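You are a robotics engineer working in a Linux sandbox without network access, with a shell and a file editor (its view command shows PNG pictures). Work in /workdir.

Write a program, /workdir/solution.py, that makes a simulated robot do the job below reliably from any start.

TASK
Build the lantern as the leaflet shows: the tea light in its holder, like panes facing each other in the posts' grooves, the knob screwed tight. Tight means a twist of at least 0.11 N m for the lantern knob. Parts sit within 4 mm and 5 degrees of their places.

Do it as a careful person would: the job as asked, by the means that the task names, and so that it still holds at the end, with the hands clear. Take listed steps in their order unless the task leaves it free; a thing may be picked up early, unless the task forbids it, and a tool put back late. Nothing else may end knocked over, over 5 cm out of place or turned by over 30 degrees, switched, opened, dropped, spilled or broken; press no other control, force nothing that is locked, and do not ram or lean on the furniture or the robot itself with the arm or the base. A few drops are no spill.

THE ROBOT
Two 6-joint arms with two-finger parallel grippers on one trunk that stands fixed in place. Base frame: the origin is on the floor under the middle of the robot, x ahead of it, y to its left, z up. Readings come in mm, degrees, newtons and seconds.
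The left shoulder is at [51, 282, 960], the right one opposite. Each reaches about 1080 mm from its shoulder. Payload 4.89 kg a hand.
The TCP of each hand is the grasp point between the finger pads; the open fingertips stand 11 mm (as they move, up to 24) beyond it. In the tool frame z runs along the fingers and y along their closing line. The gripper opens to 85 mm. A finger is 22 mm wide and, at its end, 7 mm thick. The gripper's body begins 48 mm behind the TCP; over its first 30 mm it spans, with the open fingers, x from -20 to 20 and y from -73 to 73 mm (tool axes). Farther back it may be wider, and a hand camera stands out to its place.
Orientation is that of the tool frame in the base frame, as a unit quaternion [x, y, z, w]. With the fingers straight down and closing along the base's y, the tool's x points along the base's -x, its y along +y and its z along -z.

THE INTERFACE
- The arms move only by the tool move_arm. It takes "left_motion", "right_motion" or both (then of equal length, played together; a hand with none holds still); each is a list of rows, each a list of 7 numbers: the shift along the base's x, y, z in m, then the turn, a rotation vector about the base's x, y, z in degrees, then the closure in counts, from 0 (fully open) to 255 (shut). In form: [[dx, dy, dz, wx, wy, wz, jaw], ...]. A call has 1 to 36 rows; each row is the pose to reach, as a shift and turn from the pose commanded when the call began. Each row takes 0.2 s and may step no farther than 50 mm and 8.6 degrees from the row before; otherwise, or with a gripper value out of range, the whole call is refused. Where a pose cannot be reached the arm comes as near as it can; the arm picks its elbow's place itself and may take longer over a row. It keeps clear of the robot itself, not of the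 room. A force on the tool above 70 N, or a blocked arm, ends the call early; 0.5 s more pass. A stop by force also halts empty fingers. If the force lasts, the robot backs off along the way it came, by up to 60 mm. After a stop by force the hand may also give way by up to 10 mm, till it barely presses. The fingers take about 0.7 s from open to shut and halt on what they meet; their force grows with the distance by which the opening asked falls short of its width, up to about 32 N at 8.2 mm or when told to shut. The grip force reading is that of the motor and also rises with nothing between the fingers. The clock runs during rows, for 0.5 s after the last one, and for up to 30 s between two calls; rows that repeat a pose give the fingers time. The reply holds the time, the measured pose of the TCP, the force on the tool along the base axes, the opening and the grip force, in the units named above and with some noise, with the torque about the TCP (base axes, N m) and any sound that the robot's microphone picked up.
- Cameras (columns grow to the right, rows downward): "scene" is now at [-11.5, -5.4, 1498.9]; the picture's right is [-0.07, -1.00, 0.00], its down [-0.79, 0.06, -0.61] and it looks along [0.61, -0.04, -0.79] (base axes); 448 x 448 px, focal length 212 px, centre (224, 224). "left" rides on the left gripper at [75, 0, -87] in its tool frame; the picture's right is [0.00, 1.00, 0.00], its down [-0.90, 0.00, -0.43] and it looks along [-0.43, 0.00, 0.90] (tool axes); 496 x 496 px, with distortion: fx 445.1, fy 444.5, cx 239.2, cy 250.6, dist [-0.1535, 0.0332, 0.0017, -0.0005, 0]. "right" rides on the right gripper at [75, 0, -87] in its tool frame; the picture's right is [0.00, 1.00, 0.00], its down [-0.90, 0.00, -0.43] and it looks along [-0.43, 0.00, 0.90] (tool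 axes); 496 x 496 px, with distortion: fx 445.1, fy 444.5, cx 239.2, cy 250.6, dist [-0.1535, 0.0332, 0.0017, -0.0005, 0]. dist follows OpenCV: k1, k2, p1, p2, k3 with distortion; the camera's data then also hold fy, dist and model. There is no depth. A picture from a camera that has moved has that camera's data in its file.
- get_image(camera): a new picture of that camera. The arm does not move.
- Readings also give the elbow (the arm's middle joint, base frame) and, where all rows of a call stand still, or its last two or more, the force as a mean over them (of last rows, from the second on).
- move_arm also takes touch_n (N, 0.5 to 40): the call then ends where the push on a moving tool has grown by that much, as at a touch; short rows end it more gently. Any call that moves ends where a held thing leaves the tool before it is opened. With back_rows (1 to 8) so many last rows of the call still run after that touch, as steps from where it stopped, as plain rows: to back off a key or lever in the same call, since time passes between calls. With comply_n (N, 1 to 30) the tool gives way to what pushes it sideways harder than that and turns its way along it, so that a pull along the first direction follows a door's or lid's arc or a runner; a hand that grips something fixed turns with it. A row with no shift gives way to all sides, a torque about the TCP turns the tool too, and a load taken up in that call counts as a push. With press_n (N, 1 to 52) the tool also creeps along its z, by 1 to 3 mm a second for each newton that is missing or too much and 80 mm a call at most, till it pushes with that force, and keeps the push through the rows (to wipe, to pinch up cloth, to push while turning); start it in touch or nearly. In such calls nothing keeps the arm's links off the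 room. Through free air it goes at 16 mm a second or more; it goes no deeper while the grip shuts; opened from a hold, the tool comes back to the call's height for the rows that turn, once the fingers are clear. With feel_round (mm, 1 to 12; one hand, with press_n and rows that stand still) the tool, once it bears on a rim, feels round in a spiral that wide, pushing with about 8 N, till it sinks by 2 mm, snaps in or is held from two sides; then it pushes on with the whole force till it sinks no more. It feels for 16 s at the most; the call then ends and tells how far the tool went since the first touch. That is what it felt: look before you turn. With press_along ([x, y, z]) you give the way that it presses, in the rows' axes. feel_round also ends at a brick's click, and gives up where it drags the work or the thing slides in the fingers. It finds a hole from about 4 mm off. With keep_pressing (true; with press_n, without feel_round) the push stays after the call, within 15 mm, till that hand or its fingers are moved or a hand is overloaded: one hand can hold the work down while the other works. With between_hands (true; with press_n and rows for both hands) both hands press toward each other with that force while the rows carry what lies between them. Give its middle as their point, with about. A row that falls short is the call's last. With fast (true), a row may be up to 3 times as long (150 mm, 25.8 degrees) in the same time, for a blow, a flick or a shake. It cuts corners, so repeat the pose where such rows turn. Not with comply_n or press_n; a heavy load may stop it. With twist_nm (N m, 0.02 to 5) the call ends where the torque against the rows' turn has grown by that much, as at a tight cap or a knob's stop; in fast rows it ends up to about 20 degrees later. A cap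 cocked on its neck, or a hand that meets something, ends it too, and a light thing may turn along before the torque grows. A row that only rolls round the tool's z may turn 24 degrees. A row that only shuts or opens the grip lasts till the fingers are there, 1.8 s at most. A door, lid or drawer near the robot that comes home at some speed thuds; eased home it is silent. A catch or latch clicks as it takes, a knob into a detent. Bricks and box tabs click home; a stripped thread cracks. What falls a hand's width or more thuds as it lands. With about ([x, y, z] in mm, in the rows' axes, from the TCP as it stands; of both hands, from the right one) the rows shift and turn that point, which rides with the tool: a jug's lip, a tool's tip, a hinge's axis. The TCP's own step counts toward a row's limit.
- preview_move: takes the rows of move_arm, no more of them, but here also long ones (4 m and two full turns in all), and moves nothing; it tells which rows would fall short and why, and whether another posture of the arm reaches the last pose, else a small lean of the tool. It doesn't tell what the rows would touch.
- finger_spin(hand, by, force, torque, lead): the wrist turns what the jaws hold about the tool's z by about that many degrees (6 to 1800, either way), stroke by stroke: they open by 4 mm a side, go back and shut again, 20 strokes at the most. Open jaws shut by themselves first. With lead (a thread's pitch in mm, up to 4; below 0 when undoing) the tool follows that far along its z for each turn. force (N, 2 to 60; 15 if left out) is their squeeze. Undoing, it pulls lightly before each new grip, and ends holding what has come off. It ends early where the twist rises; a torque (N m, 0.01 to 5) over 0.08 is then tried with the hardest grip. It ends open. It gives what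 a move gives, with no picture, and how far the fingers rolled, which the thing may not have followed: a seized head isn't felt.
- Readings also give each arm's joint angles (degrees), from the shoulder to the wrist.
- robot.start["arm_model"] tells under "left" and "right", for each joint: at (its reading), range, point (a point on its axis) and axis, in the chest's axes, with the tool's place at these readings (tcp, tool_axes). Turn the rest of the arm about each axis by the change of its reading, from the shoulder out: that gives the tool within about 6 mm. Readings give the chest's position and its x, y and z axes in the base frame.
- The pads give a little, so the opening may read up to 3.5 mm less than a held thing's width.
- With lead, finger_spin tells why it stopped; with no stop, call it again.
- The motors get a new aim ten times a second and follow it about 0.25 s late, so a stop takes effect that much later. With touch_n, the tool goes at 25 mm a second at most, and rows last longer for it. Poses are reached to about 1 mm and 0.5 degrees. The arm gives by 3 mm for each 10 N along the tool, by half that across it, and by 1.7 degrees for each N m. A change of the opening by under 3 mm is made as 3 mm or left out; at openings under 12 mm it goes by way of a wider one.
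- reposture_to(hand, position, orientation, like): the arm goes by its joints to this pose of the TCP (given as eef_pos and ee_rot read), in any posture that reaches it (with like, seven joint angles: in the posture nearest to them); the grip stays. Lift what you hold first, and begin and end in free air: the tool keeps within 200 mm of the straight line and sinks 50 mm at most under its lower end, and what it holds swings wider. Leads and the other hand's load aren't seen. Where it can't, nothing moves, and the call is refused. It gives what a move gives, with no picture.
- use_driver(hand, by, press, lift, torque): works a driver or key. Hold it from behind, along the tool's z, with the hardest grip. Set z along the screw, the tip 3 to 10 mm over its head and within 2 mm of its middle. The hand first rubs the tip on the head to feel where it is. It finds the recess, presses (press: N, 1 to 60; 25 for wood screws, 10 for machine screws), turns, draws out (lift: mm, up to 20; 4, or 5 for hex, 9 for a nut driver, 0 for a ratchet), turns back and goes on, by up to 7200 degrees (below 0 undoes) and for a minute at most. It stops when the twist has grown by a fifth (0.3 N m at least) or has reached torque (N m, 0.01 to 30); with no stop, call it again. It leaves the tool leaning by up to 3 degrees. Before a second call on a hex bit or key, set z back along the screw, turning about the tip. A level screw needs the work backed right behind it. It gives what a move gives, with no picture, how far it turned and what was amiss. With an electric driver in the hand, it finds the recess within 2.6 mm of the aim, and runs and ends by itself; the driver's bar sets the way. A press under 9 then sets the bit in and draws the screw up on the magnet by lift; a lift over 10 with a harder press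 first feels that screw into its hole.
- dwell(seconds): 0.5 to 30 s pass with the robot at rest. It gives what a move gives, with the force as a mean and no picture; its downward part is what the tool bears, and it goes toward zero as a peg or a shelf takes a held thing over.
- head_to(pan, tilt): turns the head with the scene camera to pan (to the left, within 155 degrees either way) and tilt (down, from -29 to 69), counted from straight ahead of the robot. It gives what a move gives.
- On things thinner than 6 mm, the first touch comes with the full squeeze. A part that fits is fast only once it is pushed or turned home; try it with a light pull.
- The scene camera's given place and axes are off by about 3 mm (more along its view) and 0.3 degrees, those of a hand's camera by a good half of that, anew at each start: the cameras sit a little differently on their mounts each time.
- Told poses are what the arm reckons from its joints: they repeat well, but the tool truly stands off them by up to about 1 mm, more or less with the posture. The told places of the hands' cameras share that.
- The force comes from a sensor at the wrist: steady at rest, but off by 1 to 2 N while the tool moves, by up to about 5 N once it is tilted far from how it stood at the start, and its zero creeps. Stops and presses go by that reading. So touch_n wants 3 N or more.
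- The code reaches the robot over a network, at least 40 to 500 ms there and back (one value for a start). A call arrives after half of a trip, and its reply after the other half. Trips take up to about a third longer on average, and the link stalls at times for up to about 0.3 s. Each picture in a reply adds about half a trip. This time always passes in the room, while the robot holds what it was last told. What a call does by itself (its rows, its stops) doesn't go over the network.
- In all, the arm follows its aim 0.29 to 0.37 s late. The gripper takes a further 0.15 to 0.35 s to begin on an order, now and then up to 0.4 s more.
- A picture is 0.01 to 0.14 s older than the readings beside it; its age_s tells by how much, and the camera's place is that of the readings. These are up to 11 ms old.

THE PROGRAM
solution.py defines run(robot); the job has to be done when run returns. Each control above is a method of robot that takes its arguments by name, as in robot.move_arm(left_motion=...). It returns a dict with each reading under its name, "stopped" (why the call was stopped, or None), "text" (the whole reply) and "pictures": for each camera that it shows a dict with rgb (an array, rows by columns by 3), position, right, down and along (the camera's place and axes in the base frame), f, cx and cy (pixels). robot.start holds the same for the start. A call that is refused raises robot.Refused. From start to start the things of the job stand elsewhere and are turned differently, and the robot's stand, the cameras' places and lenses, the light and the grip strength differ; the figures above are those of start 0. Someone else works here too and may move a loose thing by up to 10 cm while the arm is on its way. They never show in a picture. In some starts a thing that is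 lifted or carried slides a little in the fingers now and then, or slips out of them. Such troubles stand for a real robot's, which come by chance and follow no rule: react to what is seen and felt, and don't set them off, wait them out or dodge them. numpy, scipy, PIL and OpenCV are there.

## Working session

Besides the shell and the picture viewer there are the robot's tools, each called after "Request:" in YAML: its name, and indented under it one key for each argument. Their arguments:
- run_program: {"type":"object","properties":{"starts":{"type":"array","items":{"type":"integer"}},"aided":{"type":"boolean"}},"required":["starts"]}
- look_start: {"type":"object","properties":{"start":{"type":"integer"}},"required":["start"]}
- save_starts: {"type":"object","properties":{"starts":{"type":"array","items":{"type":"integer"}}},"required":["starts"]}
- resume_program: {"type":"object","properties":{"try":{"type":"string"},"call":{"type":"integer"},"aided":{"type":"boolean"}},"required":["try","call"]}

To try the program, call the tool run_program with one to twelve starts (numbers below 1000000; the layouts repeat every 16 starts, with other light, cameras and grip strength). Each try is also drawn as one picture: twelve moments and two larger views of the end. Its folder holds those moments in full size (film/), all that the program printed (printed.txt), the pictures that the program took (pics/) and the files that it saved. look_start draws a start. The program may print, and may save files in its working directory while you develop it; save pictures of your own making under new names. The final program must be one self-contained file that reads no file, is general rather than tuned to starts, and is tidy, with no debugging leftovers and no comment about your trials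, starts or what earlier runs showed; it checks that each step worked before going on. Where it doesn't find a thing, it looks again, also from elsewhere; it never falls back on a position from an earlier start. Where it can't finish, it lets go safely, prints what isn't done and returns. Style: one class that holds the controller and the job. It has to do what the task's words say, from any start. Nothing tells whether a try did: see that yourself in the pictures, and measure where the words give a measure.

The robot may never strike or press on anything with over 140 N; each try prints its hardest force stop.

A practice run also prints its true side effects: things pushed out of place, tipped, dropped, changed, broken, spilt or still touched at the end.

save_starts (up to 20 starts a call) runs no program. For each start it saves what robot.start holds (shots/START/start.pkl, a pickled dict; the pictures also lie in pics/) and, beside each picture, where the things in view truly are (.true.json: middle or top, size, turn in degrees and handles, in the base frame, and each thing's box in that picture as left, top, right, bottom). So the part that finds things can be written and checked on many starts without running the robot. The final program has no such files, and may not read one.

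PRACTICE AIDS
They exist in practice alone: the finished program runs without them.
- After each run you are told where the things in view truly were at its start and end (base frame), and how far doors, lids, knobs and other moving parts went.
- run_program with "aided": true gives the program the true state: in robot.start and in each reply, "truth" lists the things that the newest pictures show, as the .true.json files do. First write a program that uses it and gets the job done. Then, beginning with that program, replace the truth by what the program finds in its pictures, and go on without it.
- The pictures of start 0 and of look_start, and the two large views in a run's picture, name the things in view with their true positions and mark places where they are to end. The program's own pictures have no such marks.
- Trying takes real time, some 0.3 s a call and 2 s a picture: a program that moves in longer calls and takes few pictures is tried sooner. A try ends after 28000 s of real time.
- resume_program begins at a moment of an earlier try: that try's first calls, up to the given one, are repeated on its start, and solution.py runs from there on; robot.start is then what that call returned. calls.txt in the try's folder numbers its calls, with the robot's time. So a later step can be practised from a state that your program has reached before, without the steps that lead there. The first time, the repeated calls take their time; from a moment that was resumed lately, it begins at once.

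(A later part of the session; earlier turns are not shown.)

```bash
cd /workdir && ls && wc -l src/*.py && cat src/a_geom.py
```

```text
dev.py
e1.py
e2.py
e3.py
e4.py
e5.py
e6.py
e7.py
e8.py
ed.py
lib.py
mk.sh
pics
r.sh
reach.py
runs
shots
solution.py
src
start0
t1.py
t2.py
t3.py
t4.py
t5.py
t6.py
tmp
tools.py
  356 src/a_geom.py
  372 src/b_vision.py
  137 src/c_plan.py
  585 src/d_job.py
   85 src/z_dev.py
 1535 total
"""Builds the lantern kit: holder, tea light, posts, panes, top frame, roof, knob.

Lengths are in mm, angles in degrees, poses are 4 x 4 matrices in the robot's base frame.
A part's own frame has its origin in the middle of its underside and z up.
"""
import itertools
from contextlib import contextmanager, suppress
from functools import lru_cache
from types import SimpleNamespace as Record

import cv2
import numpy as np
from numpy.linalg import inv as inverse
from scipy import ndimage
from scipy.spatial import ConvexHull
from scipy.spatial.transform import Rotation

X, Y, Z = np.eye(3)


# ---------------------------------------------------------------- poses

def pose(rotation=None, position=(0, 0, 0)):
    matrix = np.eye(4)
    matrix[:3, 3] = position
    if rotation is not None:
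        matrix[:3, :3] = rotation
    return matrix


def turn(vector):
    """The pose that turns by a rotation vector."""
    return pose(Rotation.from_rotvec(vector, degrees=True).as_matrix())


def shift(vector):
    return pose(None, vector)


def apply(matrix, points):
    return np.asarray(points, float) @ matrix[:3, :3].T + matrix[:3, 3]


def turn_between(a, b):
    """The rotation vector, in base axes, that takes pose a's axes to pose b's."""
    return Rotation.from_matrix(b[:3, :3] @ a[:3, :3].T).as_rotvec(degrees=True)


def nudge(step, pivot=np.zeros(3)):
    """The pose that turns by step[3:] about a pivot and shifts by step[:3]."""
    return shift(pivot + step[:3]) @ turn(step[3:]) @ shift(-pivot)


def norm(vector):
    return np.linalg.norm(vector, axis=-1)


def angle(a, b):
    return np.degrees(np.arccos(np.clip(a @ b / norm(a) / norm(b), -1, 1)))


def wrap(degrees):
    return (degrees + 180) % 360 - 180


DOWN = turn(180 * Y)


# ---------------------------------------------------------------- shapes

def rectangle(half_x, half_y, z, x=0, y=0):
    return np.array([[x + a * half_x, y + b * half_y, z]
                     for a, b in ((-1, -1), (1, -1), (1, 1), (-1, 1))], float)


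def circle(radius, z, count=16):
    t = np.linspace(0, 2 * np.pi, count, endpoint=False)
    return np.c_[radius * np.cos(t), radius * np.sin(t), np.full(count, z)]


def solid(*corners):
    """A convex body: its corners, and its faces as rows (normal, offset)."""
    corners = np.vstack(corners)
    hull = ConvexHull(corners)
    return Record(corners=corners, triangles=hull.simplices,
                  faces=np.unique(hull.equations.round(5), axis=0))


def box(half_x, half_y, low, high, x=0, y=0):
    return solid(rectangle(half_x, half_y, low, x, y), rectangle(half_x, half_y, high, x, y))


def drum(radius, low, high):
    return solid(circle(radius, low), circle(radius, high))


def skin(solids, spacing):
    """Points spread over the surface of some solids."""
    points = []
    for piece in solids:
        for a, b, c in piece.corners[piece.triangles]:
            n = int(max(norm(a - b), norm(b - c), norm(c - a)) / spacing) + 1
            i, j = np.triu_indices(n + 1)
            points.append(a + np.outer(i, b - a) / n + np.outer(n - j, c - a) / n)
    points = np.vstack(points)
    return points[np.unique(np.round(points / spacing * 1.5), axis=0, return_index=True)[1]]


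def line(a, b, spacing=3.0):
    """Samples along a straight edge, as rows (point, tangent)."""
    a, b = np.asarray(a, float), np.asarray(b, float)
    length = norm(b - a)
    count = max(3, int(length / spacing))
    margin = min(1.5, length / 3) / length
    points = a + np.outer(np.linspace(margin, 1 - margin, count), b - a)
    return np.c_[points, np.tile((b - a) / length, (count, 1))]


def loop(corners, spacing=3.0):
    return np.vstack([line(a, b, spacing) for a, b in zip(corners, np.roll(corners, -1, 0))])


def rungs(lower, upper, spacing=4.0):
    return np.vstack([line(a, b, spacing) for a, b in zip(lower, upper)])


def ring(radius, z):
    points = circle(radius, z, int(radius * 2.5))
    return np.c_[points, np.cross(Z, points) / radius]


def shape(colour, solids, edges, height, symmetry, barrels=(), painted=None):
    """A part's model.

    It looks alike after each turn by `symmetry` degrees (0 if round). Barrels (radius, low, high)
    add the outlines of round walls; `painted` lists the solids that bear its colour, if not all do.
    """
    return Record(colour=colour, solids=solids, edges=np.vstack(edges), height=height, symmetry=symmetry,
                  barrels=barrels, skin=skin(solids, 6), paint=skin(painted or solids, 4))


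SOCKETS = rectangle(50, 50, 0)
BASE_TOP, RING_TOP, SOCKET_FLOOR = 24.0, 28.0, 6.0
HOLDER, HOLDER_FLOOR, LIGHT = 15.0, 2.8, 23.6
POST, PANE, FRAME, POCKET = 135.0, 105.0, 17.0, 10.0
PLUG, EAVE, CAP_FOOT, CAP_TOP, STUD_TOP = 7.5, 12.0, 40.3, 57.6, 67.8
KNOB, THREAD, PITCH, RACK = 28.0, 5.3, 1.0, 22.0


def post_shape():
    side = 8.85
    outline = np.array([(-side, -side), (side, -side), (side, -2.3), (4, -2.3), (4, 2.3), (side, 2.3),
                        (side, side), (2.3, side), (2.3, 4), (-2.3, 4), (-2.3, side), (-side, side)])
    low, high = (np.c_[outline, np.full(12, z)] for z in (0, POST))
    outer = np.abs(outline).max(1) == side
    rounded_top = high * (0.975, 0.975, 0.998)
    edges = [loop(rounded_top, 1.5), loop(rectangle(side, side, 0), 2), rungs(low[outer], high[outer], 6)]
    return shape("white", [box(8.7, 8.7, 0, POST - 0.2)], edges, POST, 360)


def pane_shape(colour):
    low, high = rectangle(45, 1.5, 0), rectangle(45, 1.5, PANE)
    border = [box(45, 1.5, PANE - 9, PANE), box(4, 1.5, 20, PANE, x=-41), box(4, 1.5, 20, PANE, x=41)]
    prints = [loop([(-35, y, 10), (35, y, 10), (35, y, PANE - 10), (-35, y, PANE - 10)], 5) for y in (-1.5, 1.5)]
    ends = [line((x, -1.2, z), (x, 1.2, z), 0.4) for x in (-45, 45) for z in (0, PANE)]
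    edges = [loop(low), loop(high), rungs(low, high)] + prints + ends
    return shape(colour, [box(45, 1.5, 0, PANE)], edges, PANE, 180, painted=border)


SHAPES = {
    "base": shape("brown", [box(66, 66, 0, BASE_TOP), drum(27, BASE_TOP, RING_TOP)],
                  [loop(rectangle(65.85, 65.85, BASE_TOP), 4)]
                  + [loop(rectangle(9.5, 9.5, BASE_TOP, x, y), 2.5) for x, y, _ in SOCKETS], BASE_TOP, 90),
    "holder": shape("gold", [drum(22, 0, HOLDER)], [ring(22, HOLDER), ring(19.75, HOLDER), ring(22, 0)],
                    HOLDER, 0, [(22, 1, HOLDER - 1)]),
    "light": shape("white", [drum(18.9, 0, LIGHT), drum(4, LIGHT, 41)], [ring(18.85, LIGHT), ring(18.85, 0)],
                   LIGHT, 0, [(18.9, 1, LIGHT - 1)], [drum(18.9, 0, LIGHT)]),
    "post": post_shape(),
    "red pane": pane_shape("red"),
    "blue pane": pane_shape("blue"),
    "frame": shape("brown", [box(66, 14, 0, FRAME, y=s * 52) for s in (-1, 1)]
                   + [box(14, 66, 0, FRAME, x=s * 52) for s in (-1, 1)],
                   [loop(rectangle(half, half, z)) for half in (65.85, 38.1) for z in (0, FRAME)]
                   + [rungs(rectangle(66, 66, 0), rectangle(66, 66, FRAME))], FRAME, 90),
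    "roof": shape("green", [box(37, 37, 0, PLUG), box(18, 18, CAP_FOOT, CAP_TOP), drum(2.8, CAP_TOP, STUD_TOP),
                            solid(rectangle(70, 70, PLUG), rectangle(70, 70, EAVE), rectangle(18, 18, CAP_FOOT))],
                  [loop(rectangle(69.8, 69.8, EAVE), 4), loop(rectangle(69.8, 69.8, PLUG), 4),
                   loop(rectangle(17.8, 17.8, CAP_TOP), 2),
                   rungs(rectangle(17.8, 17.8, CAP_FOOT), rectangle(17.8, 17.8, CAP_TOP), 2)],
                  CAP_TOP, 90, [(2.8, CAP_TOP, STUD_TOP)]),
    "knob": shape("gold", [drum(9, 0, 11), solid(circle(9, 11), circle(14, 13), circle(14, 24.5), circle(9, KNOB))],
                  [ring(14, 24.5), ring(14, 13), ring(9, 0)], KNOB, 0, [(14, 13, 24.5), (9, 0, 11)]),
}


def part(kind, where):
    return Record(kind=kind, shape=SHAPES[kind], solids=SHAPES[kind].solids, pose=where, home=where, placed=False)


def middle(thing):
    return apply(thing.pose, thing.shape.height / 2 * Z)


def sits(thing, place):
    """Whether a part is at a place, well within what the job allows."""
    off = middle(thing) - apply(place, thing.shape.height / 2 * Z)
    return norm(off) < 3 and norm(turn_between(place, thing.pose)) < 4.5


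def fallen(thing):
    return tilt(thing.pose) > 25


def resting_poses(kind):
    """The ways in which a part may come to rest on a floor: standing, lying, or with an end on a rack."""
    model = SHAPES[kind]
    slopes = {"post": (0, 12, -12), "knob": (0,)}.get(kind, ())
    lying = [turn((90 + slope) * Y) @ shift(-model.height / 2 * Z) for slope in slopes]
    return [np.eye(4)] + [raised(where, -apply(where, model.skin)[:, 2].min()) for where in lying]


def end_for_end(post):
    """The pose of a post with its ends exchanged, in which it looks the same."""
    return post.pose @ shift(POST * Z) @ turn(180 * (X + Y) / np.sqrt(2))


def tip_reach(gap):
    """How far the fingertips stand beyond the TCP."""
    return np.interp(gap, [20, 27, 43, 60, 85], [24.2, 24.0, 22.1, 18.8, 11.0])


@lru_cache(maxsize=None)
def gripper(gap):
    """The hand's solids in the tool frame: fingers and palm, then camera and wrist."""
    tip, half = tip_reach(gap), gap / 2
    fingers = [solid(rectangle(15, 23, -49), rectangle(20, 43, -85), rectangle(38, 38, -105))]
    for s in (-1, 1):
        def slab(half_x, inner, outer, z):
            return rectangle(half_x, (outer - inner) / 2, z, y=s * (inner + outer) / 2)
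        fingers += [solid(slab(11, half, half + 7.5, tip), slab(11, half, half + 7.5, tip - 38)),
                    solid(slab(8, half + 7, half + 14, tip - 6), slab(8, half + 7, half + 14, tip - 38)),
                    solid(slab(15, half + 2, half + 18, tip - 37), slab(17, half + 2, half + 34, tip - 45),
                          slab(20, 6, 65 + gap / 10, -70 - gap / 4), slab(20, 6, 45, -95))]
    rear = [box(34, 14, -125, -84, x=66), box(14, 19, -123, -85, x=-43), drum(42, -290, -105)]
    return Record(fingers=fingers, solids=fingers + rear)


@lru_cache(maxsize=None)
def gripper_skin(gap):
    return skin(gripper(gap).solids, 7)


def body(solids, where):
    return Record(solids=solids, pose=where)


def hidden(eye, points, bodies):
    """Which points some body (anything with solids and a pose) hides from the eye."""
    result = np.zeros(len(points), bool)
    for other in bodies:
        local = inverse(other.pose)
        start, ends = apply(local, eye), apply(local, points)
        for piece in other.solids:
            normals, offsets = piece.faces[:, :3], piece.faces[:, 3] + 0.15
            a, b = normals @ start + offsets, ends @ normals.T + offsets
            with np.errstate(divide="ignore", invalid="ignore"):
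                crossing = a / (a - b)
            enter = np.where(a > 0, np.where(b < a, crossing, np.inf), 0).max(1)
            leave = np.where((a <= 0) & (b > 0), crossing, 1).min(1)
            result |= enter < leave
    return result


def clearance(points, bodies):
    """A lower bound, up to 20 mm, on the distance from the points to the bodies; negative inside."""
    least, low, high = 20.0, points.min(0) - 20, points.max(0) + 20
    for other in bodies:
        for piece in other.solids:
            corners = apply(other.pose, piece.corners)
            if np.all(corners.min(0) < high) and np.all(corners.max(0) > low):
                near = points[np.all((points > corners.min(0) - 20) & (points < corners.max(0) + 20), 1)]
                if len(near):
                    local = apply(inverse(other.pose), near)
                    least = min(least, (local @ piece.faces[:, :3].T + piece.faces[:, 3]).max(1).min())
    return least


# ---------------------------------------------------------------- the arms

SIDE = {"left": 1, "right": -1}
OTHER = {"left": "right", "right": "left"}
FULL_STRETCH, FULL_ROLL, LOWEST_FOREARM = 806.0, 170.0, 850.0
CAMERA = shift((75, 0, -87.5)) @ turn(-25.5 * Y) @ turn(90 * Z)


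def shoulder(hand):
    return np.array([60.0, 420.0 * SIDE[hand], 960.0])


def posture(hand, tool):
    """How far the arm stretches for a pose of the tool, how far its wrist rolls, and how high its forearm ends."""
    wrist = tool[:3, 3] - 242 * tool[:3, 2] - shoulder(hand)
    heading = np.arctan2(wrist[1], wrist[0]) + SIDE[hand] * np.arcsin(134 / max(norm(wrist[:2]), 135))
    ahead = np.array([np.cos(heading), np.sin(heading), 0])
    link = np.cross(tool[:3, 2], np.cross(Z, ahead))
    link /= norm(link)
    forearm_end = wrist - 100 * link
    roll = np.arctan2(np.cross(tool[:3, 0], link) @ tool[:3, 2], -link @ tool[:3, 0])
    return Record(stretch=np.hypot(forearm_end @ ahead, forearm_end[2]), roll=np.degrees(roll),
                  height=(shoulder(hand) + forearm_end)[2])


def reachable(hand, tool):
    arm = posture(hand, tool)
    return 280 < arm.stretch < FULL_STRETCH and abs(arm.roll) < FULL_ROLL and arm.height > LOWEST_FOREARM


def drawn_in(hand, tool):
    """The pose, moved level toward the shoulder as far as the arm's reach asks."""
    inward = (shoulder(hand) - tool[:3, 3]) * (1, 1, 0)
    for _ in range(20):
        excess = posture(hand, tool).stretch - FULL_STRETCH
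        if excess < 0:
            break
        tool = shift((excess + 1) * inward / norm(inward)) @ tool
    return tool


def glide(hand, start, goal, step):
    """Poses at most a step apart from start to goal, turning the way that the wrist can."""
    rolls = np.array([posture(hand, end).roll for end in (start, goal)])
    if abs(rolls[1] - rolls[0]) < 20:
        rolls[:] = 0
    first, last = (end @ turn(-roll * Z) for end, roll in zip((start, goal), rolls))
    way, swing = goal[:3, 3] - start[:3, 3], turn_between(first, last)
    count = 1 + int(max(norm(way) / step, (norm(swing) + abs(rolls[1] - rolls[0])) / min(7.0, step / 3)))
    return [pose((turn(t * swing) @ first @ turn(np.interp(t, (0, 1), rolls) * Z))[:3, :3], start[:3, 3] + t * way)
            for t in np.arange(1, count + 1) / count]


def pointing(yaw, lean):
    """The tool turned down, then leant about its closing line and turned about the vertical."""
    return turn(yaw * Z) @ turn(-lean * Y) @ DOWN


def upright(where):
    """The same place and heading without any tilt."""
    return shift(where[:3, 3]) @ turn(np.degrees(np.arctan2(where[1, 0], where[0, 0])) * Z)


def tilt(where):
    return angle(where[:3, 2], Z)


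def raised(where, height):
    return shift(height * Z) @ where
```

```bash
cd /workdir && cat src/c_plan.py
```

```text
# ---------------------------------------------------------------- grasps and routes

PAD = 6.0
LEANS = (0, 8, 16, 24, 32, 40, 48, 60, -10, -20, -30, -40, -50, -60)


def grasp_style(width, opening, points, roll_step, depth):
    """How a part is held, and how deep it sinks into its place.

    The points, best first, are where the pads bear, PAD mm behind the fingertips.
    """
    grasps = []
    for (rank, point), roll, lean in itertools.product(enumerate(points), range(0, 360, roll_step), LEANS):
        tool = turn(roll * Z) @ shift(point) @ pointing(0, lean) @ shift((PAD - tip_reach(width)) * Z)
        grasps.append(Record(tool=tool, lean=lean, cost=4 * rank + (lean if lean >= 0 else 10 - 1.5 * lean)))
    return Record(width=width, opening=opening, grasps=grasps, depth=depth)


PANE_STYLE = grasp_style(3, 26, [(x, 0, PANE - z) for z in (24, 15) for x in (0, 16)], 180,
                         SOCKET_FLOOR + POST - BASE_TOP)
STYLES = {
    "holder": grasp_style(44, 58, [(0, 0, z) for z in (11.5, 13.5, 15.5)], 15, RING_TOP - BASE_TOP),
    "light": grasp_style(38, 52, [(0, 0, z) for z in (20, 22, 24)], 15, HOLDER - HOLDER_FLOOR),
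    "post": grasp_style(18, 34, [(x, 0, POST - z) for z in (30, 45, 60) for x in (0, -4, 4)], 90, BASE_TOP - SOCKET_FLOOR),
    "red pane": PANE_STYLE,
    "blue pane": PANE_STYLE,
    "frame": grasp_style(28, 44, [(0, y, z) for z in (8, 10) for y in (52, -52)], 90, POCKET),
    "roof": grasp_style(36, 54, [(0, 0, CAP_FOOT + z) for z in (7.5, 9.5, 12)], 90, PLUG),
    "knob": grasp_style(28, 44, [(0, 0, 17)], 15, STUD_TOP - CAP_TOP - THREAD),
}


def rack_depth(thing):
    """How deep a loose part stands: posts and panes are in racks, the rest on the bench."""
    return RACK if thing.shape.height > 100 else 0.0


def alike(where, symmetry):
    """The poses in which a part looks the same as in the given one."""
    return [where @ turn(roll * Z) for roll in range(0, 360, symmetry or 15)]


def stance(thing):
    """The pose in which to take a part: upright, or squarely on its side, unless it really rests aslant."""
    if fallen(thing):
        roll = np.degrees(np.arctan2(thing.pose[2, 1], thing.pose[2, 0]))
        return thing.pose @ turn(((roll + 45) % 90 - 45) * Z)
    return upright(thing.pose) if tilt(thing.pose) < (2 if thing.kind == "roof" else 6) else thing.pose


def strain(hand, tools):
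    """A cost for how near the arm comes to its limits at these poses; infinite beyond them."""
    cost = 0.0
    for tool in tools:
        if not reachable(hand, tool):
            return np.inf
        arm = posture(hand, tool)
        cost = max(cost, max(0, arm.stretch - 740) / 6 + abs(arm.roll) / 30 + max(0, 940 - arm.height) / 2)
    return cost


def hand_clearance(tool, gaps, obstacles):
    return min(clearance(apply(tool, gripper_skin(round(gap))), obstacles) for gap in gaps)


def shaft_clearance(tool, gaps, obstacles):
    """The least room that the hand has at a pose and on its way straight up from there."""
    room = hand_clearance(tool, gaps, obstacles)
    for height in range(15, 200, 15):
        if room > 0:
            room = min(room, hand_clearance(raised(tool, height), gaps[:1], obstacles) - 1)
    return room


def plan_transfer(thing, targets, obstacles, depth, lean=90):
    """The easiest hand, grasp and target for taking a part from where it is to one of the targets."""
    style = STYLES[thing.kind]
    start, gaps = stance(thing), (style.opening, style.width)
    picks = []
    for hand, grasp in itertools.product(SIDE, (grasp for grasp in style.grasps if abs(grasp.lean) <= lean)):
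        tool = start @ grasp.tool
        picks.append((grasp.cost + strain(hand, [tool, raised(tool, 45)]), hand, grasp.tool))
    best = None
    for cost, hand, grasp in sorted(picks, key=lambda pick: pick[0]):
        if cost >= (best.cost if best else np.inf):
            break
        room = shaft_clearance(start @ grasp, gaps, obstacles)
        if room < 0.8:
            continue
        costs = [cost + 2 * max(0, 8 - room) + norm(turn_between(start, target)) / 60
                 + strain(hand, [target @ grasp, raised(target @ grasp, depth + 8)]) for target in targets]
        for k in np.argsort(costs):
            if costs[k] >= (best.cost if best else np.inf):
                break
            if shaft_clearance(targets[k] @ grasp, gaps, obstacles) > 0.8:
                best = Record(cost=costs[k], hand=hand, grasp=grasp, target=targets[k], depth=depth)
                break
    return best


def plan_route(hand, start, goal, points, obstacles, lowest):
    """A way up, across and down on which the points (in the tool frame) keep off the obstacles.

    On the way across they also stay above the height `lowest`. A short way may go straight.
    """
    least = min(0.5, *(clearance(apply(end, points), obstacles) - 1 for end in (start, goal)))
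    low = max(end[2, 3] + max(0, lowest - apply(end, points)[:, 2].min()) for end in (start, goal))
    ways = [([start, goal], [least])] if norm(goal[:2, 3] - start[:2, 3]) < 30 else []
    for height in np.arange(low, low + 320, 20):
        tops = [drawn_in(hand, raised(end, height - end[2, 3])) for end in (start, goal)]
        ways.append(([start, *tops, goal], [least, 10, least]))
    for corners, margins in ways:
        if all(clearance(apply(drawn_in(hand, tool), points), obstacles) >= margin
               for a, b, margin in zip(corners, corners[1:], margins) for tool in glide(hand, a, b, 18)):
            return corners
    return None


def aimed(attitude, target, distance):
    """The tool's pose with this attitude in which its camera looks straight at a target."""
    camera = attitude @ CAMERA
    return shift(target - distance * camera[:3, 2] - camera[:3, 3]) @ attitude


def vantages(target, distances):
    """Tool poses from which the hand's camera sees a target from above."""
    for distance, yaw, lean, sway in itertools.product(distances, range(0, 360, 30),
                                                       (-40, -25, -10, 5, 20), (0, -25, 25)):
        yield aimed(pointing(yaw, lean) @ turn(sway * X), target, distance)


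def side_vantages(hand, target):
    """Tool poses from which the hand's camera sees a target aslant from the hand's own side, the best first."""
    for distance, yaw in itertools.product((380, 430, 480, 540), (45, 58, 32)):
        yield aimed(pointing(-yaw * SIDE[hand], 35), target, distance)
```

```bash
cd /workdir && sed -n 1,420p src/d_job.py
```

```text
# ---------------------------------------------------------------- the job

KIT = {"frame": 1, "roof": 1, "holder": 1, "light": 1, "knob": 1, "red pane": 2, "blue pane": 2, "post": 4}
BENCH = Record(centre=np.array([750.0, -100.0]), height=770.0)
TWIST = 0.18
FIRM_SPREAD = np.array([0.8, 0.5, 0.5, 0.3, 1.2, 0.4])
SLID_SPREAD = np.array([5, 0.7, 7, 0.5, 6, 0.5])
BUILT_SPREAD = np.array([0.6, 0.6, 0.2, 0.2, 0.2, 1.0])
SEATED_SPREAD = np.array([1.5, 1.5, 1.5, 0.6, 0.6, 2.0])
CLOSE_SLACK = (0.12, 0.02)


class LanternBuilder:
    """One hand works at a time; the other is parked, or watches from the side while a part is set in."""

    def __init__(self, robot):
        self.robot = robot
        self.state = robot.start
        self.mount = {hand: np.eye(4) for hand in SIDE}
        self.offset = {hand: np.zeros(3) for hand in SIDE}
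        self.aim = {hand: self.told(hand) for hand in SIDE}
        self.jaw = dict.fromkeys(SIDE, 0)
        self.hand = "right"
        self.base = None
        self.kit, self.fixtures = [], []
        self.held, self.grip = None, None
        self.surveyed = False

    # ------------------------------------------------------------ what is known

    def told(self, hand):
        return pose(Rotation.from_quat(self.state[f"{hand}_ee_rot"]).as_matrix(), self.state[f"{hand}_eef_pos"])

    def tool(self):
        """The working hand's pose, corrected by what its camera last saw of the base."""
        return shift(self.offset[self.hand]) @ self.told(self.hand)

    def commanded(self):
        return shift(self.offset[self.hand]) @ self.aim[self.hand]

    def gap(self):
        return self.state[f"{self.hand}_finger_gap"]

    def holding(self):
        if self.held is None:
            return False
        width = STYLES[self.held.kind].width
        return max(1.0, width - 3.5) < self.gap() < width + 2

    def hand_body(self, hand, whole=True):
        model = gripper(round(self.state[f"{hand}_finger_gap"]))
        return body(model.solids if whole else model.fingers, shift(self.offset[hand]) @ self.told(hand))

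    def floor(self):
        return self.base.pose[2, 3] if self.base else BENCH.height

    def parts(self):
        return ([self.base] if self.base else []) + self.kit

    def the(self, kind):
        return next(thing for thing in self.kit if thing.kind == kind)

    def some(self, name, placed):
        """The parts with that word in their kind that are already built in, or that are still loose."""
        return [thing for thing in self.kit if name in thing.kind and thing.placed == placed]

    def bodies(self):
        return self.parts() + self.fixtures

    def obstacles(self, moving=None):
        """What the hand must keep off: other parts, the bench, and what stands behind the board."""
        floor, (x, y) = self.floor(), self.base.pose[:2, 3] if self.base else BENCH.centre
        back = max([x + 245] + [thing.pose[0, 3] + 30 for thing in self.kit]) - x
        top = min(0.0, apply(moving.pose, moving.shape.skin)[:, 2].min() - floor) if moving else 0.0
        room = [box(600, 900, -100, top if self.surveyed else POST + 15),
                solid(rectangle(100, 900, -20, back + 95), rectangle(100, 900, 280, back + 180))]
        return [other for other in self.bodies() if other is not moving] + [body(room, shift((x, y, floor)))]

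    # ------------------------------------------------------------ moving

    def update(self, reply):
        self.state = {**self.state, **reply}
        if self.held:
            self.held.pose = self.tool() @ self.grip
        return reply

    def follow(self, path, **options):
        """Moves the working hand through the poses. Returns why it was stopped, if it was."""
        hand = self.hand
        path = [shift(-self.offset[hand]) @ tool for tool in path]
        for first in range(0, len(path), 22):
            aim, stretch = self.aim[hand], path[first:first + 22]
            rows = [[*(tool[:3, 3] - aim[:3, 3]) / 1000, *turn_between(aim, tool), self.jaw[hand]]
                    for tool in stretch]
            reply = self.update(self.robot.move_arm(**{f"{hand}_motion": np.array(rows).tolist()}, **options))
            self.aim[hand] = self.told(hand) if reply["stopped"] else stretch[-1]
            if "left the tool" in (reply["stopped"] or ""):
                raise RuntimeError("a part slipped out of the fingers")
            if reply["stopped"]:
                return reply["stopped"]
        return None

    def move(self, *corners, step=40.0):
        """Moves through free air by way of the corners."""
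        corners = [self.commanded(), *corners]
        path = [drawn_in(self.hand, tool) for a, b in zip(corners, corners[1:])
                for tool in glide(self.hand, a, b, step)]
        stopped = self.follow(path)
        if stopped or norm(self.tool()[:3, 3] - path[-1][:3, 3]) > 8:
            raise RuntimeError(f"the {self.hand} hand did not get through")

    def lift(self, height, step=8.0):
        self.move(raised(self.commanded(), height), step=step)

    def sink(self, way, force, step):
        """Goes slowly down, and tells whether something was touched on the way."""
        start = self.commanded()
        return self.follow(glide(self.hand, start, raised(start, -way), step), touch_n=force) is not None

    def travel(self, goal):
        points = gripper_skin(round(self.gap()))
        if self.held:
            points = np.vstack([points, apply(self.grip, self.held.shape.skin)])
        obstacles = self.obstacles(self.held) + [self.hand_body(OTHER[self.hand])]
        corners = plan_route(self.hand, self.commanded(), goal, points, obstacles, self.floor() + 80)
        if corners is None:
            raise RuntimeError(f"there is no free way for the {self.hand} hand")
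        self.move(*corners[1:])

    def set_gap(self, gap):
        jaw = round(np.interp(gap, [0, 11.2, 35.2, 60.5, 85], [255, 220, 150, 75, 0]))
        if jaw != self.jaw[self.hand]:
            self.jaw[self.hand] = jaw
            self.follow([self.commanded()])

    @contextmanager
    def other_hand(self):
        """Lets the idle hand stand in as the working one."""
        hand, held = self.hand, self.held
        self.hand, self.held = OTHER[hand], None
        try:
            yield
        finally:
            self.hand, self.held = hand, held

    def use(self, hand):
        """Makes a hand the working one, and parks the other out of its way."""
        self.hand = hand
        with self.other_hand():
            park = shift((430, 430 * SIDE[self.hand], 1100)) @ DOWN
            if norm(self.tool()[:3, 3] - park[:3, 3]) > 10:
                self.travel(park)
            self.set_gap(85)

    # ------------------------------------------------------------ looking

    def look(self):
        picture = self.update(self.robot.get_image(camera=self.hand))["pictures"][self.hand]
        picture = dict(picture, position=picture["position"] + self.offset[self.hand])
        return make_view(picture, self.mount[self.hand], [self.hand_body(hand, hand != self.hand) for hand in SIDE])

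    def look_at(self, target, distances, cost=lambda tool: 0):
        """Takes a picture of a point from the free place that costs least."""
        wish = pointing(0, -10)

        def total(tool):
            return cost(tool) + strain(self.hand, [tool]) + norm(turn_between(wish, tool)) / 10

        for tool in sorted(vantages(target, distances), key=total):
            if reachable(self.hand, tool) and hand_clearance(tool, [85], self.obstacles()) > 12:
                self.travel(tool)
                self.set_gap(85)
                return self.look()
        raise RuntimeError("there is no place to look from")

    def watch(self, thing):
        """Brings the idle hand's camera to where it sees a part and the base from the side."""
        busy = body([drum(135, -400, 30)], self.commanded())
        with self.other_hand():
            for tool in side_vantages(self.hand, (middle(thing) + middle(self.base)) / 2):
                if reachable(self.hand, tool) and hand_clearance(tool, [85], self.obstacles() + [busy]) > 15:
                    self.travel(tool)
                    break

    def look_twice(self, near):
        """Pictures from both hands, set right by the base and by what is built on it.

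        They also tell how far the working hand, near a point, is off its told place.
        """
        with self.other_hand():
            side = self.look()
        own = self.look()
        told = own.camera
        built = [thing for kind in ("post", "frame", "roof") for thing in self.some(kind, True)]
        register(side, [self.base] + built, self.bodies(), [1, 1, 1, 0.05, 0.05, 0.1])
        refine([own, side], [(thing, BUILT_SPREAD, None) for thing in built], [self.base], self.bodies(), (0.6, 0.05))
        self.offset[self.hand] += apply(own.camera @ inverse(told), near) - near
        self.update({})
        for view in (own, side):
            view.told = view.camera @ inverse(view.mount)
        return [own, side]

    # ------------------------------------------------------------ finding the parts

    def find_base(self):
        views = []
        for x, y in ((0, 0), (80, -150), (-80, 150), (0, -300), (80, 100)):
            views.append(self.look_at(np.r_[BENCH.centre + (x, y), BENCH.height], [460]))
            found = detect(views, "base", 1, [], [], BENCH.height, BENCH.centre, (250, 350))
            if found and found[0].merit > 1.1:
                self.base = found[0]
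                self.base.pose = min(alike(self.base.pose, 90), key=lambda where: -where[0, 0])
                self.fixtures = [body([box(77, 40, 0, 22), box(40, 77, 0, 22)], self.base.pose)]
                return
        raise RuntimeError("the base was not found")

    def calibrate(self):
        """Looks at the base from all round, to learn how the camera sits on the working hand."""
        views, tools = [], []

        def sameness(tool):
            return -min([norm(turn_between(tool, other)) for other in tools] + [65])

        for distance in (300, 260, 330, 260, 300, 260):
            views.append(self.look_at(apply(self.base.pose, BASE_TOP * Z), [distance, distance + 50], sameness))
            tools.append(self.tool())
        seen = part("base", self.base.pose)
        search(views[:1], seen, [], np.array([4, 4, 3, 0.3, 0.3, 1]))
        for view in views[1:]:
            register(view, [seen], [], [3, 3, 3, 0.1, 0.1, 0.4])
        for _ in range(2):
            self.mount[self.hand] = self.mount[self.hand] @ refine(
                views, [(seen, [5, 5, 5, 0.3, 0.3, 1], None)], [], [], (0.2, 0.03), (2, 0.25))
            for view in views:
                view.mount = self.mount[self.hand]
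        if edge_support(views, seen, []) < FAIR_FIT:
            raise RuntimeError(f"the {self.hand} camera could not be calibrated")
        return seen

    def missing(self):
        counts = {kind: count - sum(thing.kind == kind for thing in self.kit) for kind, count in KIT.items()}
        return {kind: count for kind, count in counts.items() if count}

    def take_stock(self, views):
        for kind, count in self.missing().items():
            self.kit += detect(views, kind, count, self.parts(), self.fixtures, self.floor(),
                               self.base.pose[:2, 3] + (40, 0), (260, 480))

    def survey(self):
        """Calibrates both cameras and finds the parts of the kit."""
        self.use("left")
        self.use("right")
        self.find_base()
        views = []
        for hand, spots in (("right", ((50, 0), (50, -170), (50, -330), (170, -230))),
                            ("left", ((50, 130), (50, 290)))):
            self.use(hand)
            seen = self.calibrate()
            if hand == "right":
                self.base.pose = seen.pose
            self.offset[hand] += middle(self.base) - middle(seen)
            views += [self.look_at(self.base.pose[:3, 3] + (*spot, 0), [430]) for spot in spots]
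        self.take_stock(views)
        for spot in itertools.product((110, -30), (250, 0, -280), (0,)):
            if self.missing():
                self.use("left" if spot[1] > 0 else "right")
                views.append(self.look_at(self.base.pose[:3, 3] + spot, [380]))
                self.take_stock(views)
        if self.missing():
            raise RuntimeError(f"not found: {', '.join(self.missing())}")
        for thing in self.kit:
            thing.home = stance(thing)
        self.fixtures += racks(self.kit, self.floor())
        self.surveyed = True

    def sight(self, thing, share):
        """Looks at a loose part once more, and follows it if it is still about where it was."""
        seen = part(thing.kind, thing.pose)
        others = [other for other in self.bodies() if other is not thing]
        spread = loose_spread(thing) * (share, share, 0.1 * share, 1, 1, share)
        if settle([self.look()], seen, others, spread, CLOSE_SLACK) < FAIR_FIT:
            raise RuntimeError(f"the {thing.kind} is not where it was")
        thing.pose = seen.pose

    def find_again(self, thing):
        """Looks for a part that is no longer where it was, first nearby and then farther off."""
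        self.use(self.hand)
        views, others = [], [other for other in self.parts() if other is not thing]
        for x, y, reach in ((0, 0, 130), (-40, 70, 150), (40, -70, 150), (-80, -150, 300), (0, 150, 300)):
            views.append(self.look_at(np.r_[thing.pose[:2, 3] + (x, y), self.floor()], [330 + reach / 3]))
            found = [match for rest in resting_poses(thing.kind) if len(views) > 1
                     for match in detect(views, thing.kind, 1, others, self.fixtures, self.floor(),
                                         thing.pose[:2, 3], (reach, reach), rest)]
            if found:
                thing.pose = max(found, key=lambda match: match.merit).pose
                if thing.kind == "post" and fallen(thing):
                    thing.pose = min(thing.pose, end_for_end(thing), key=lambda where: norm((where - thing.home)[:3, 3]))
                return
        raise RuntimeError(f"the {thing.kind} is lost")

    def locate(self, thing, target):
        """Finds a part that was let go: at the target if it was over it, or else on the bench."""
        if norm(thing.pose[:2, 3] - target[:2, 3]) < 10:
            views = self.look_twice(middle(thing))
            spread = SEATED_SPREAD if target[2, 3] > self.floor() + 3 else loose_spread(thing)
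            for guess in (thing.pose, target):
                thing.pose = guess
                if settle(views, thing, self.bodies(), spread, CLOSE_SLACK) > FAIR_FIT:
                    turn_grooves(views, thing, self.bodies())
                    return
        self.find_again(thing)

    # ------------------------------------------------------------ carrying a part

    def take(self, thing, plan):
        """Takes hold of a part and lifts it."""
        opening = STYLES[thing.kind].opening
        self.use(plan.hand)
        self.set_gap(opening)
        tips = apply(stance(thing) @ plan.grasp, gripper_skin(opening))[:, 2].min()
        above = apply(thing.pose, thing.shape.skin)[:, 2].max() - tips + 8
        for height, share in ((above + 50, 1.0), (above, 0.5)):
            self.travel(drawn_in(self.hand, raised(stance(thing) @ plan.grasp, height)))
            self.sight(thing, share)
        self.move(raised(stance(thing) @ plan.grasp, above))
        if self.sink(above, 5, step=3.0):
            raise RuntimeError(f"the fingers met something on their way to the {thing.kind}")
        self.sight(thing, 0.3)
        if thing.pose[2, 3] < self.floor() + 3 and not fallen(thing):
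            thing.home = stance(thing)
        self.set_gap(0)
        error = inverse(self.tool()) @ thing.pose @ plan.grasp
        self.held, self.grip = thing, shift(error[:3, 3] * (1, 0, 1)) @ inverse(plan.grasp)
        if not self.holding():
            raise RuntimeError(f"the fingers missed the {thing.kind}")
        self.lift(35)

    def check_grip(self):
        """Measures how the held part lies in the fingers, for it may have slid."""
        thing = self.held
        views = self.look_twice(thing.pose[:3, 3])
        tool = self.tool()
        pads, best = tool @ shift(8 * Z), None
        for spread in (FIRM_SPREAD, SLID_SPREAD, SLID_SPREAD * (2.5, 1, 2.5, 1, 2.5, 1)):
            thing.pose = tool @ self.grip
            search(views, thing, self.bodies(), spread, pads)
            refine([Record(**vars(view)) for view in views], [(thing, FIRM_SPREAD, pads)], [], self.bodies(),
                   CLOSE_SLACK)
            fit = Record(support=edge_support(views, thing, self.bodies()), grip=inverse(tool) @ thing.pose)
            if best is None or fit.support > best.support + 0.03:
                best = fit
            if best.support > 0.93:
                break
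        if best.support < FAIR_FIT or not self.holding():
            raise RuntimeError(f"the {thing.kind} is not well in the fingers")
        self.grip = best.grip
        self.update({})
        return best.support

    def hover(self, wanted):
        """Brings the held part to a pose as exactly as the arm can."""
        goal = wanted @ inverse(self.grip)
        for _ in range(4):
            self.move(raised(goal, 3), goal, step=15.0)
            miss = wanted[:3, 3] - self.held.pose[:3, 3]
            if norm(miss[:2]) < 0.5:
                break
            goal = shift(0.6 * miss) @ goal

    def lower(self, target, depth):
        """Lowers the held part, slowly at the mouth and at the seat, till it bears."""
        for height, step in ((depth - 7, 1.0), (10, 4.0), (-7, 1.0)):
            way = self.held.pose[2, 3] - target[2, 3] - height
            if way > 0.5 and self.sink(way, 4 + step / 2, step):
                break

    def insert(self, target, depth):
        """Sets the held part into its place, trying round about it if it catches on the rim."""
        self.use(self.hand)
        self.travel(drawn_in(self.hand, raised(target, depth + 28) @ inverse(self.grip)))
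        self.watch(self.held)
        self.check_grip()
        self.move(raised(target, depth + 12) @ inverse(self.grip), step=15.0)
        self.check_grip()
        for miss in np.vstack([np.zeros((2, 3)), circle(0.9, 0, 4), circle(1.8, 0, 6)]):
            self.hover(shift(miss) @ raised(target, depth + 4))
            self.lower(target, depth)
            self.check_grip()
            height = self.held.pose[2, 3] - target[2, 3]
            if height < np.clip(depth / 2, 2, 3):
                return
            self.lift(depth + 6 - height)
        raise RuntimeError(f"the {self.held.kind} would not go in")

    def set_back(self):
        """Returns a part that is still held to where it stood, or else sets it on what is below it."""
        with suppress(RuntimeError):
            if self.holding():
                self.insert(self.held.home, rack_depth(self.held))
                return
        with suppress(RuntimeError):
            if self.holding():
                self.sink(self.held.pose[2, 3] - self.floor() + 15, 5, step=3.0)

    def carry(self, thing, plan):
        """Takes a part to the plan's target, lets go, and finds out where it then is."""
        try:
            self.take(thing, plan)
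            self.insert(plan.target, plan.depth)
        except RuntimeError as trouble:
            print(f"Starting on the {thing.kind} again: {trouble}.")
            self.set_back()
        self.held = None
        self.set_gap(STYLES[thing.kind].opening)
        self.lift(50, step=15.0)
        self.locate(thing, plan.target)

    # ------------------------------------------------------------ choosing the ways

    def slots(self, thing):
```

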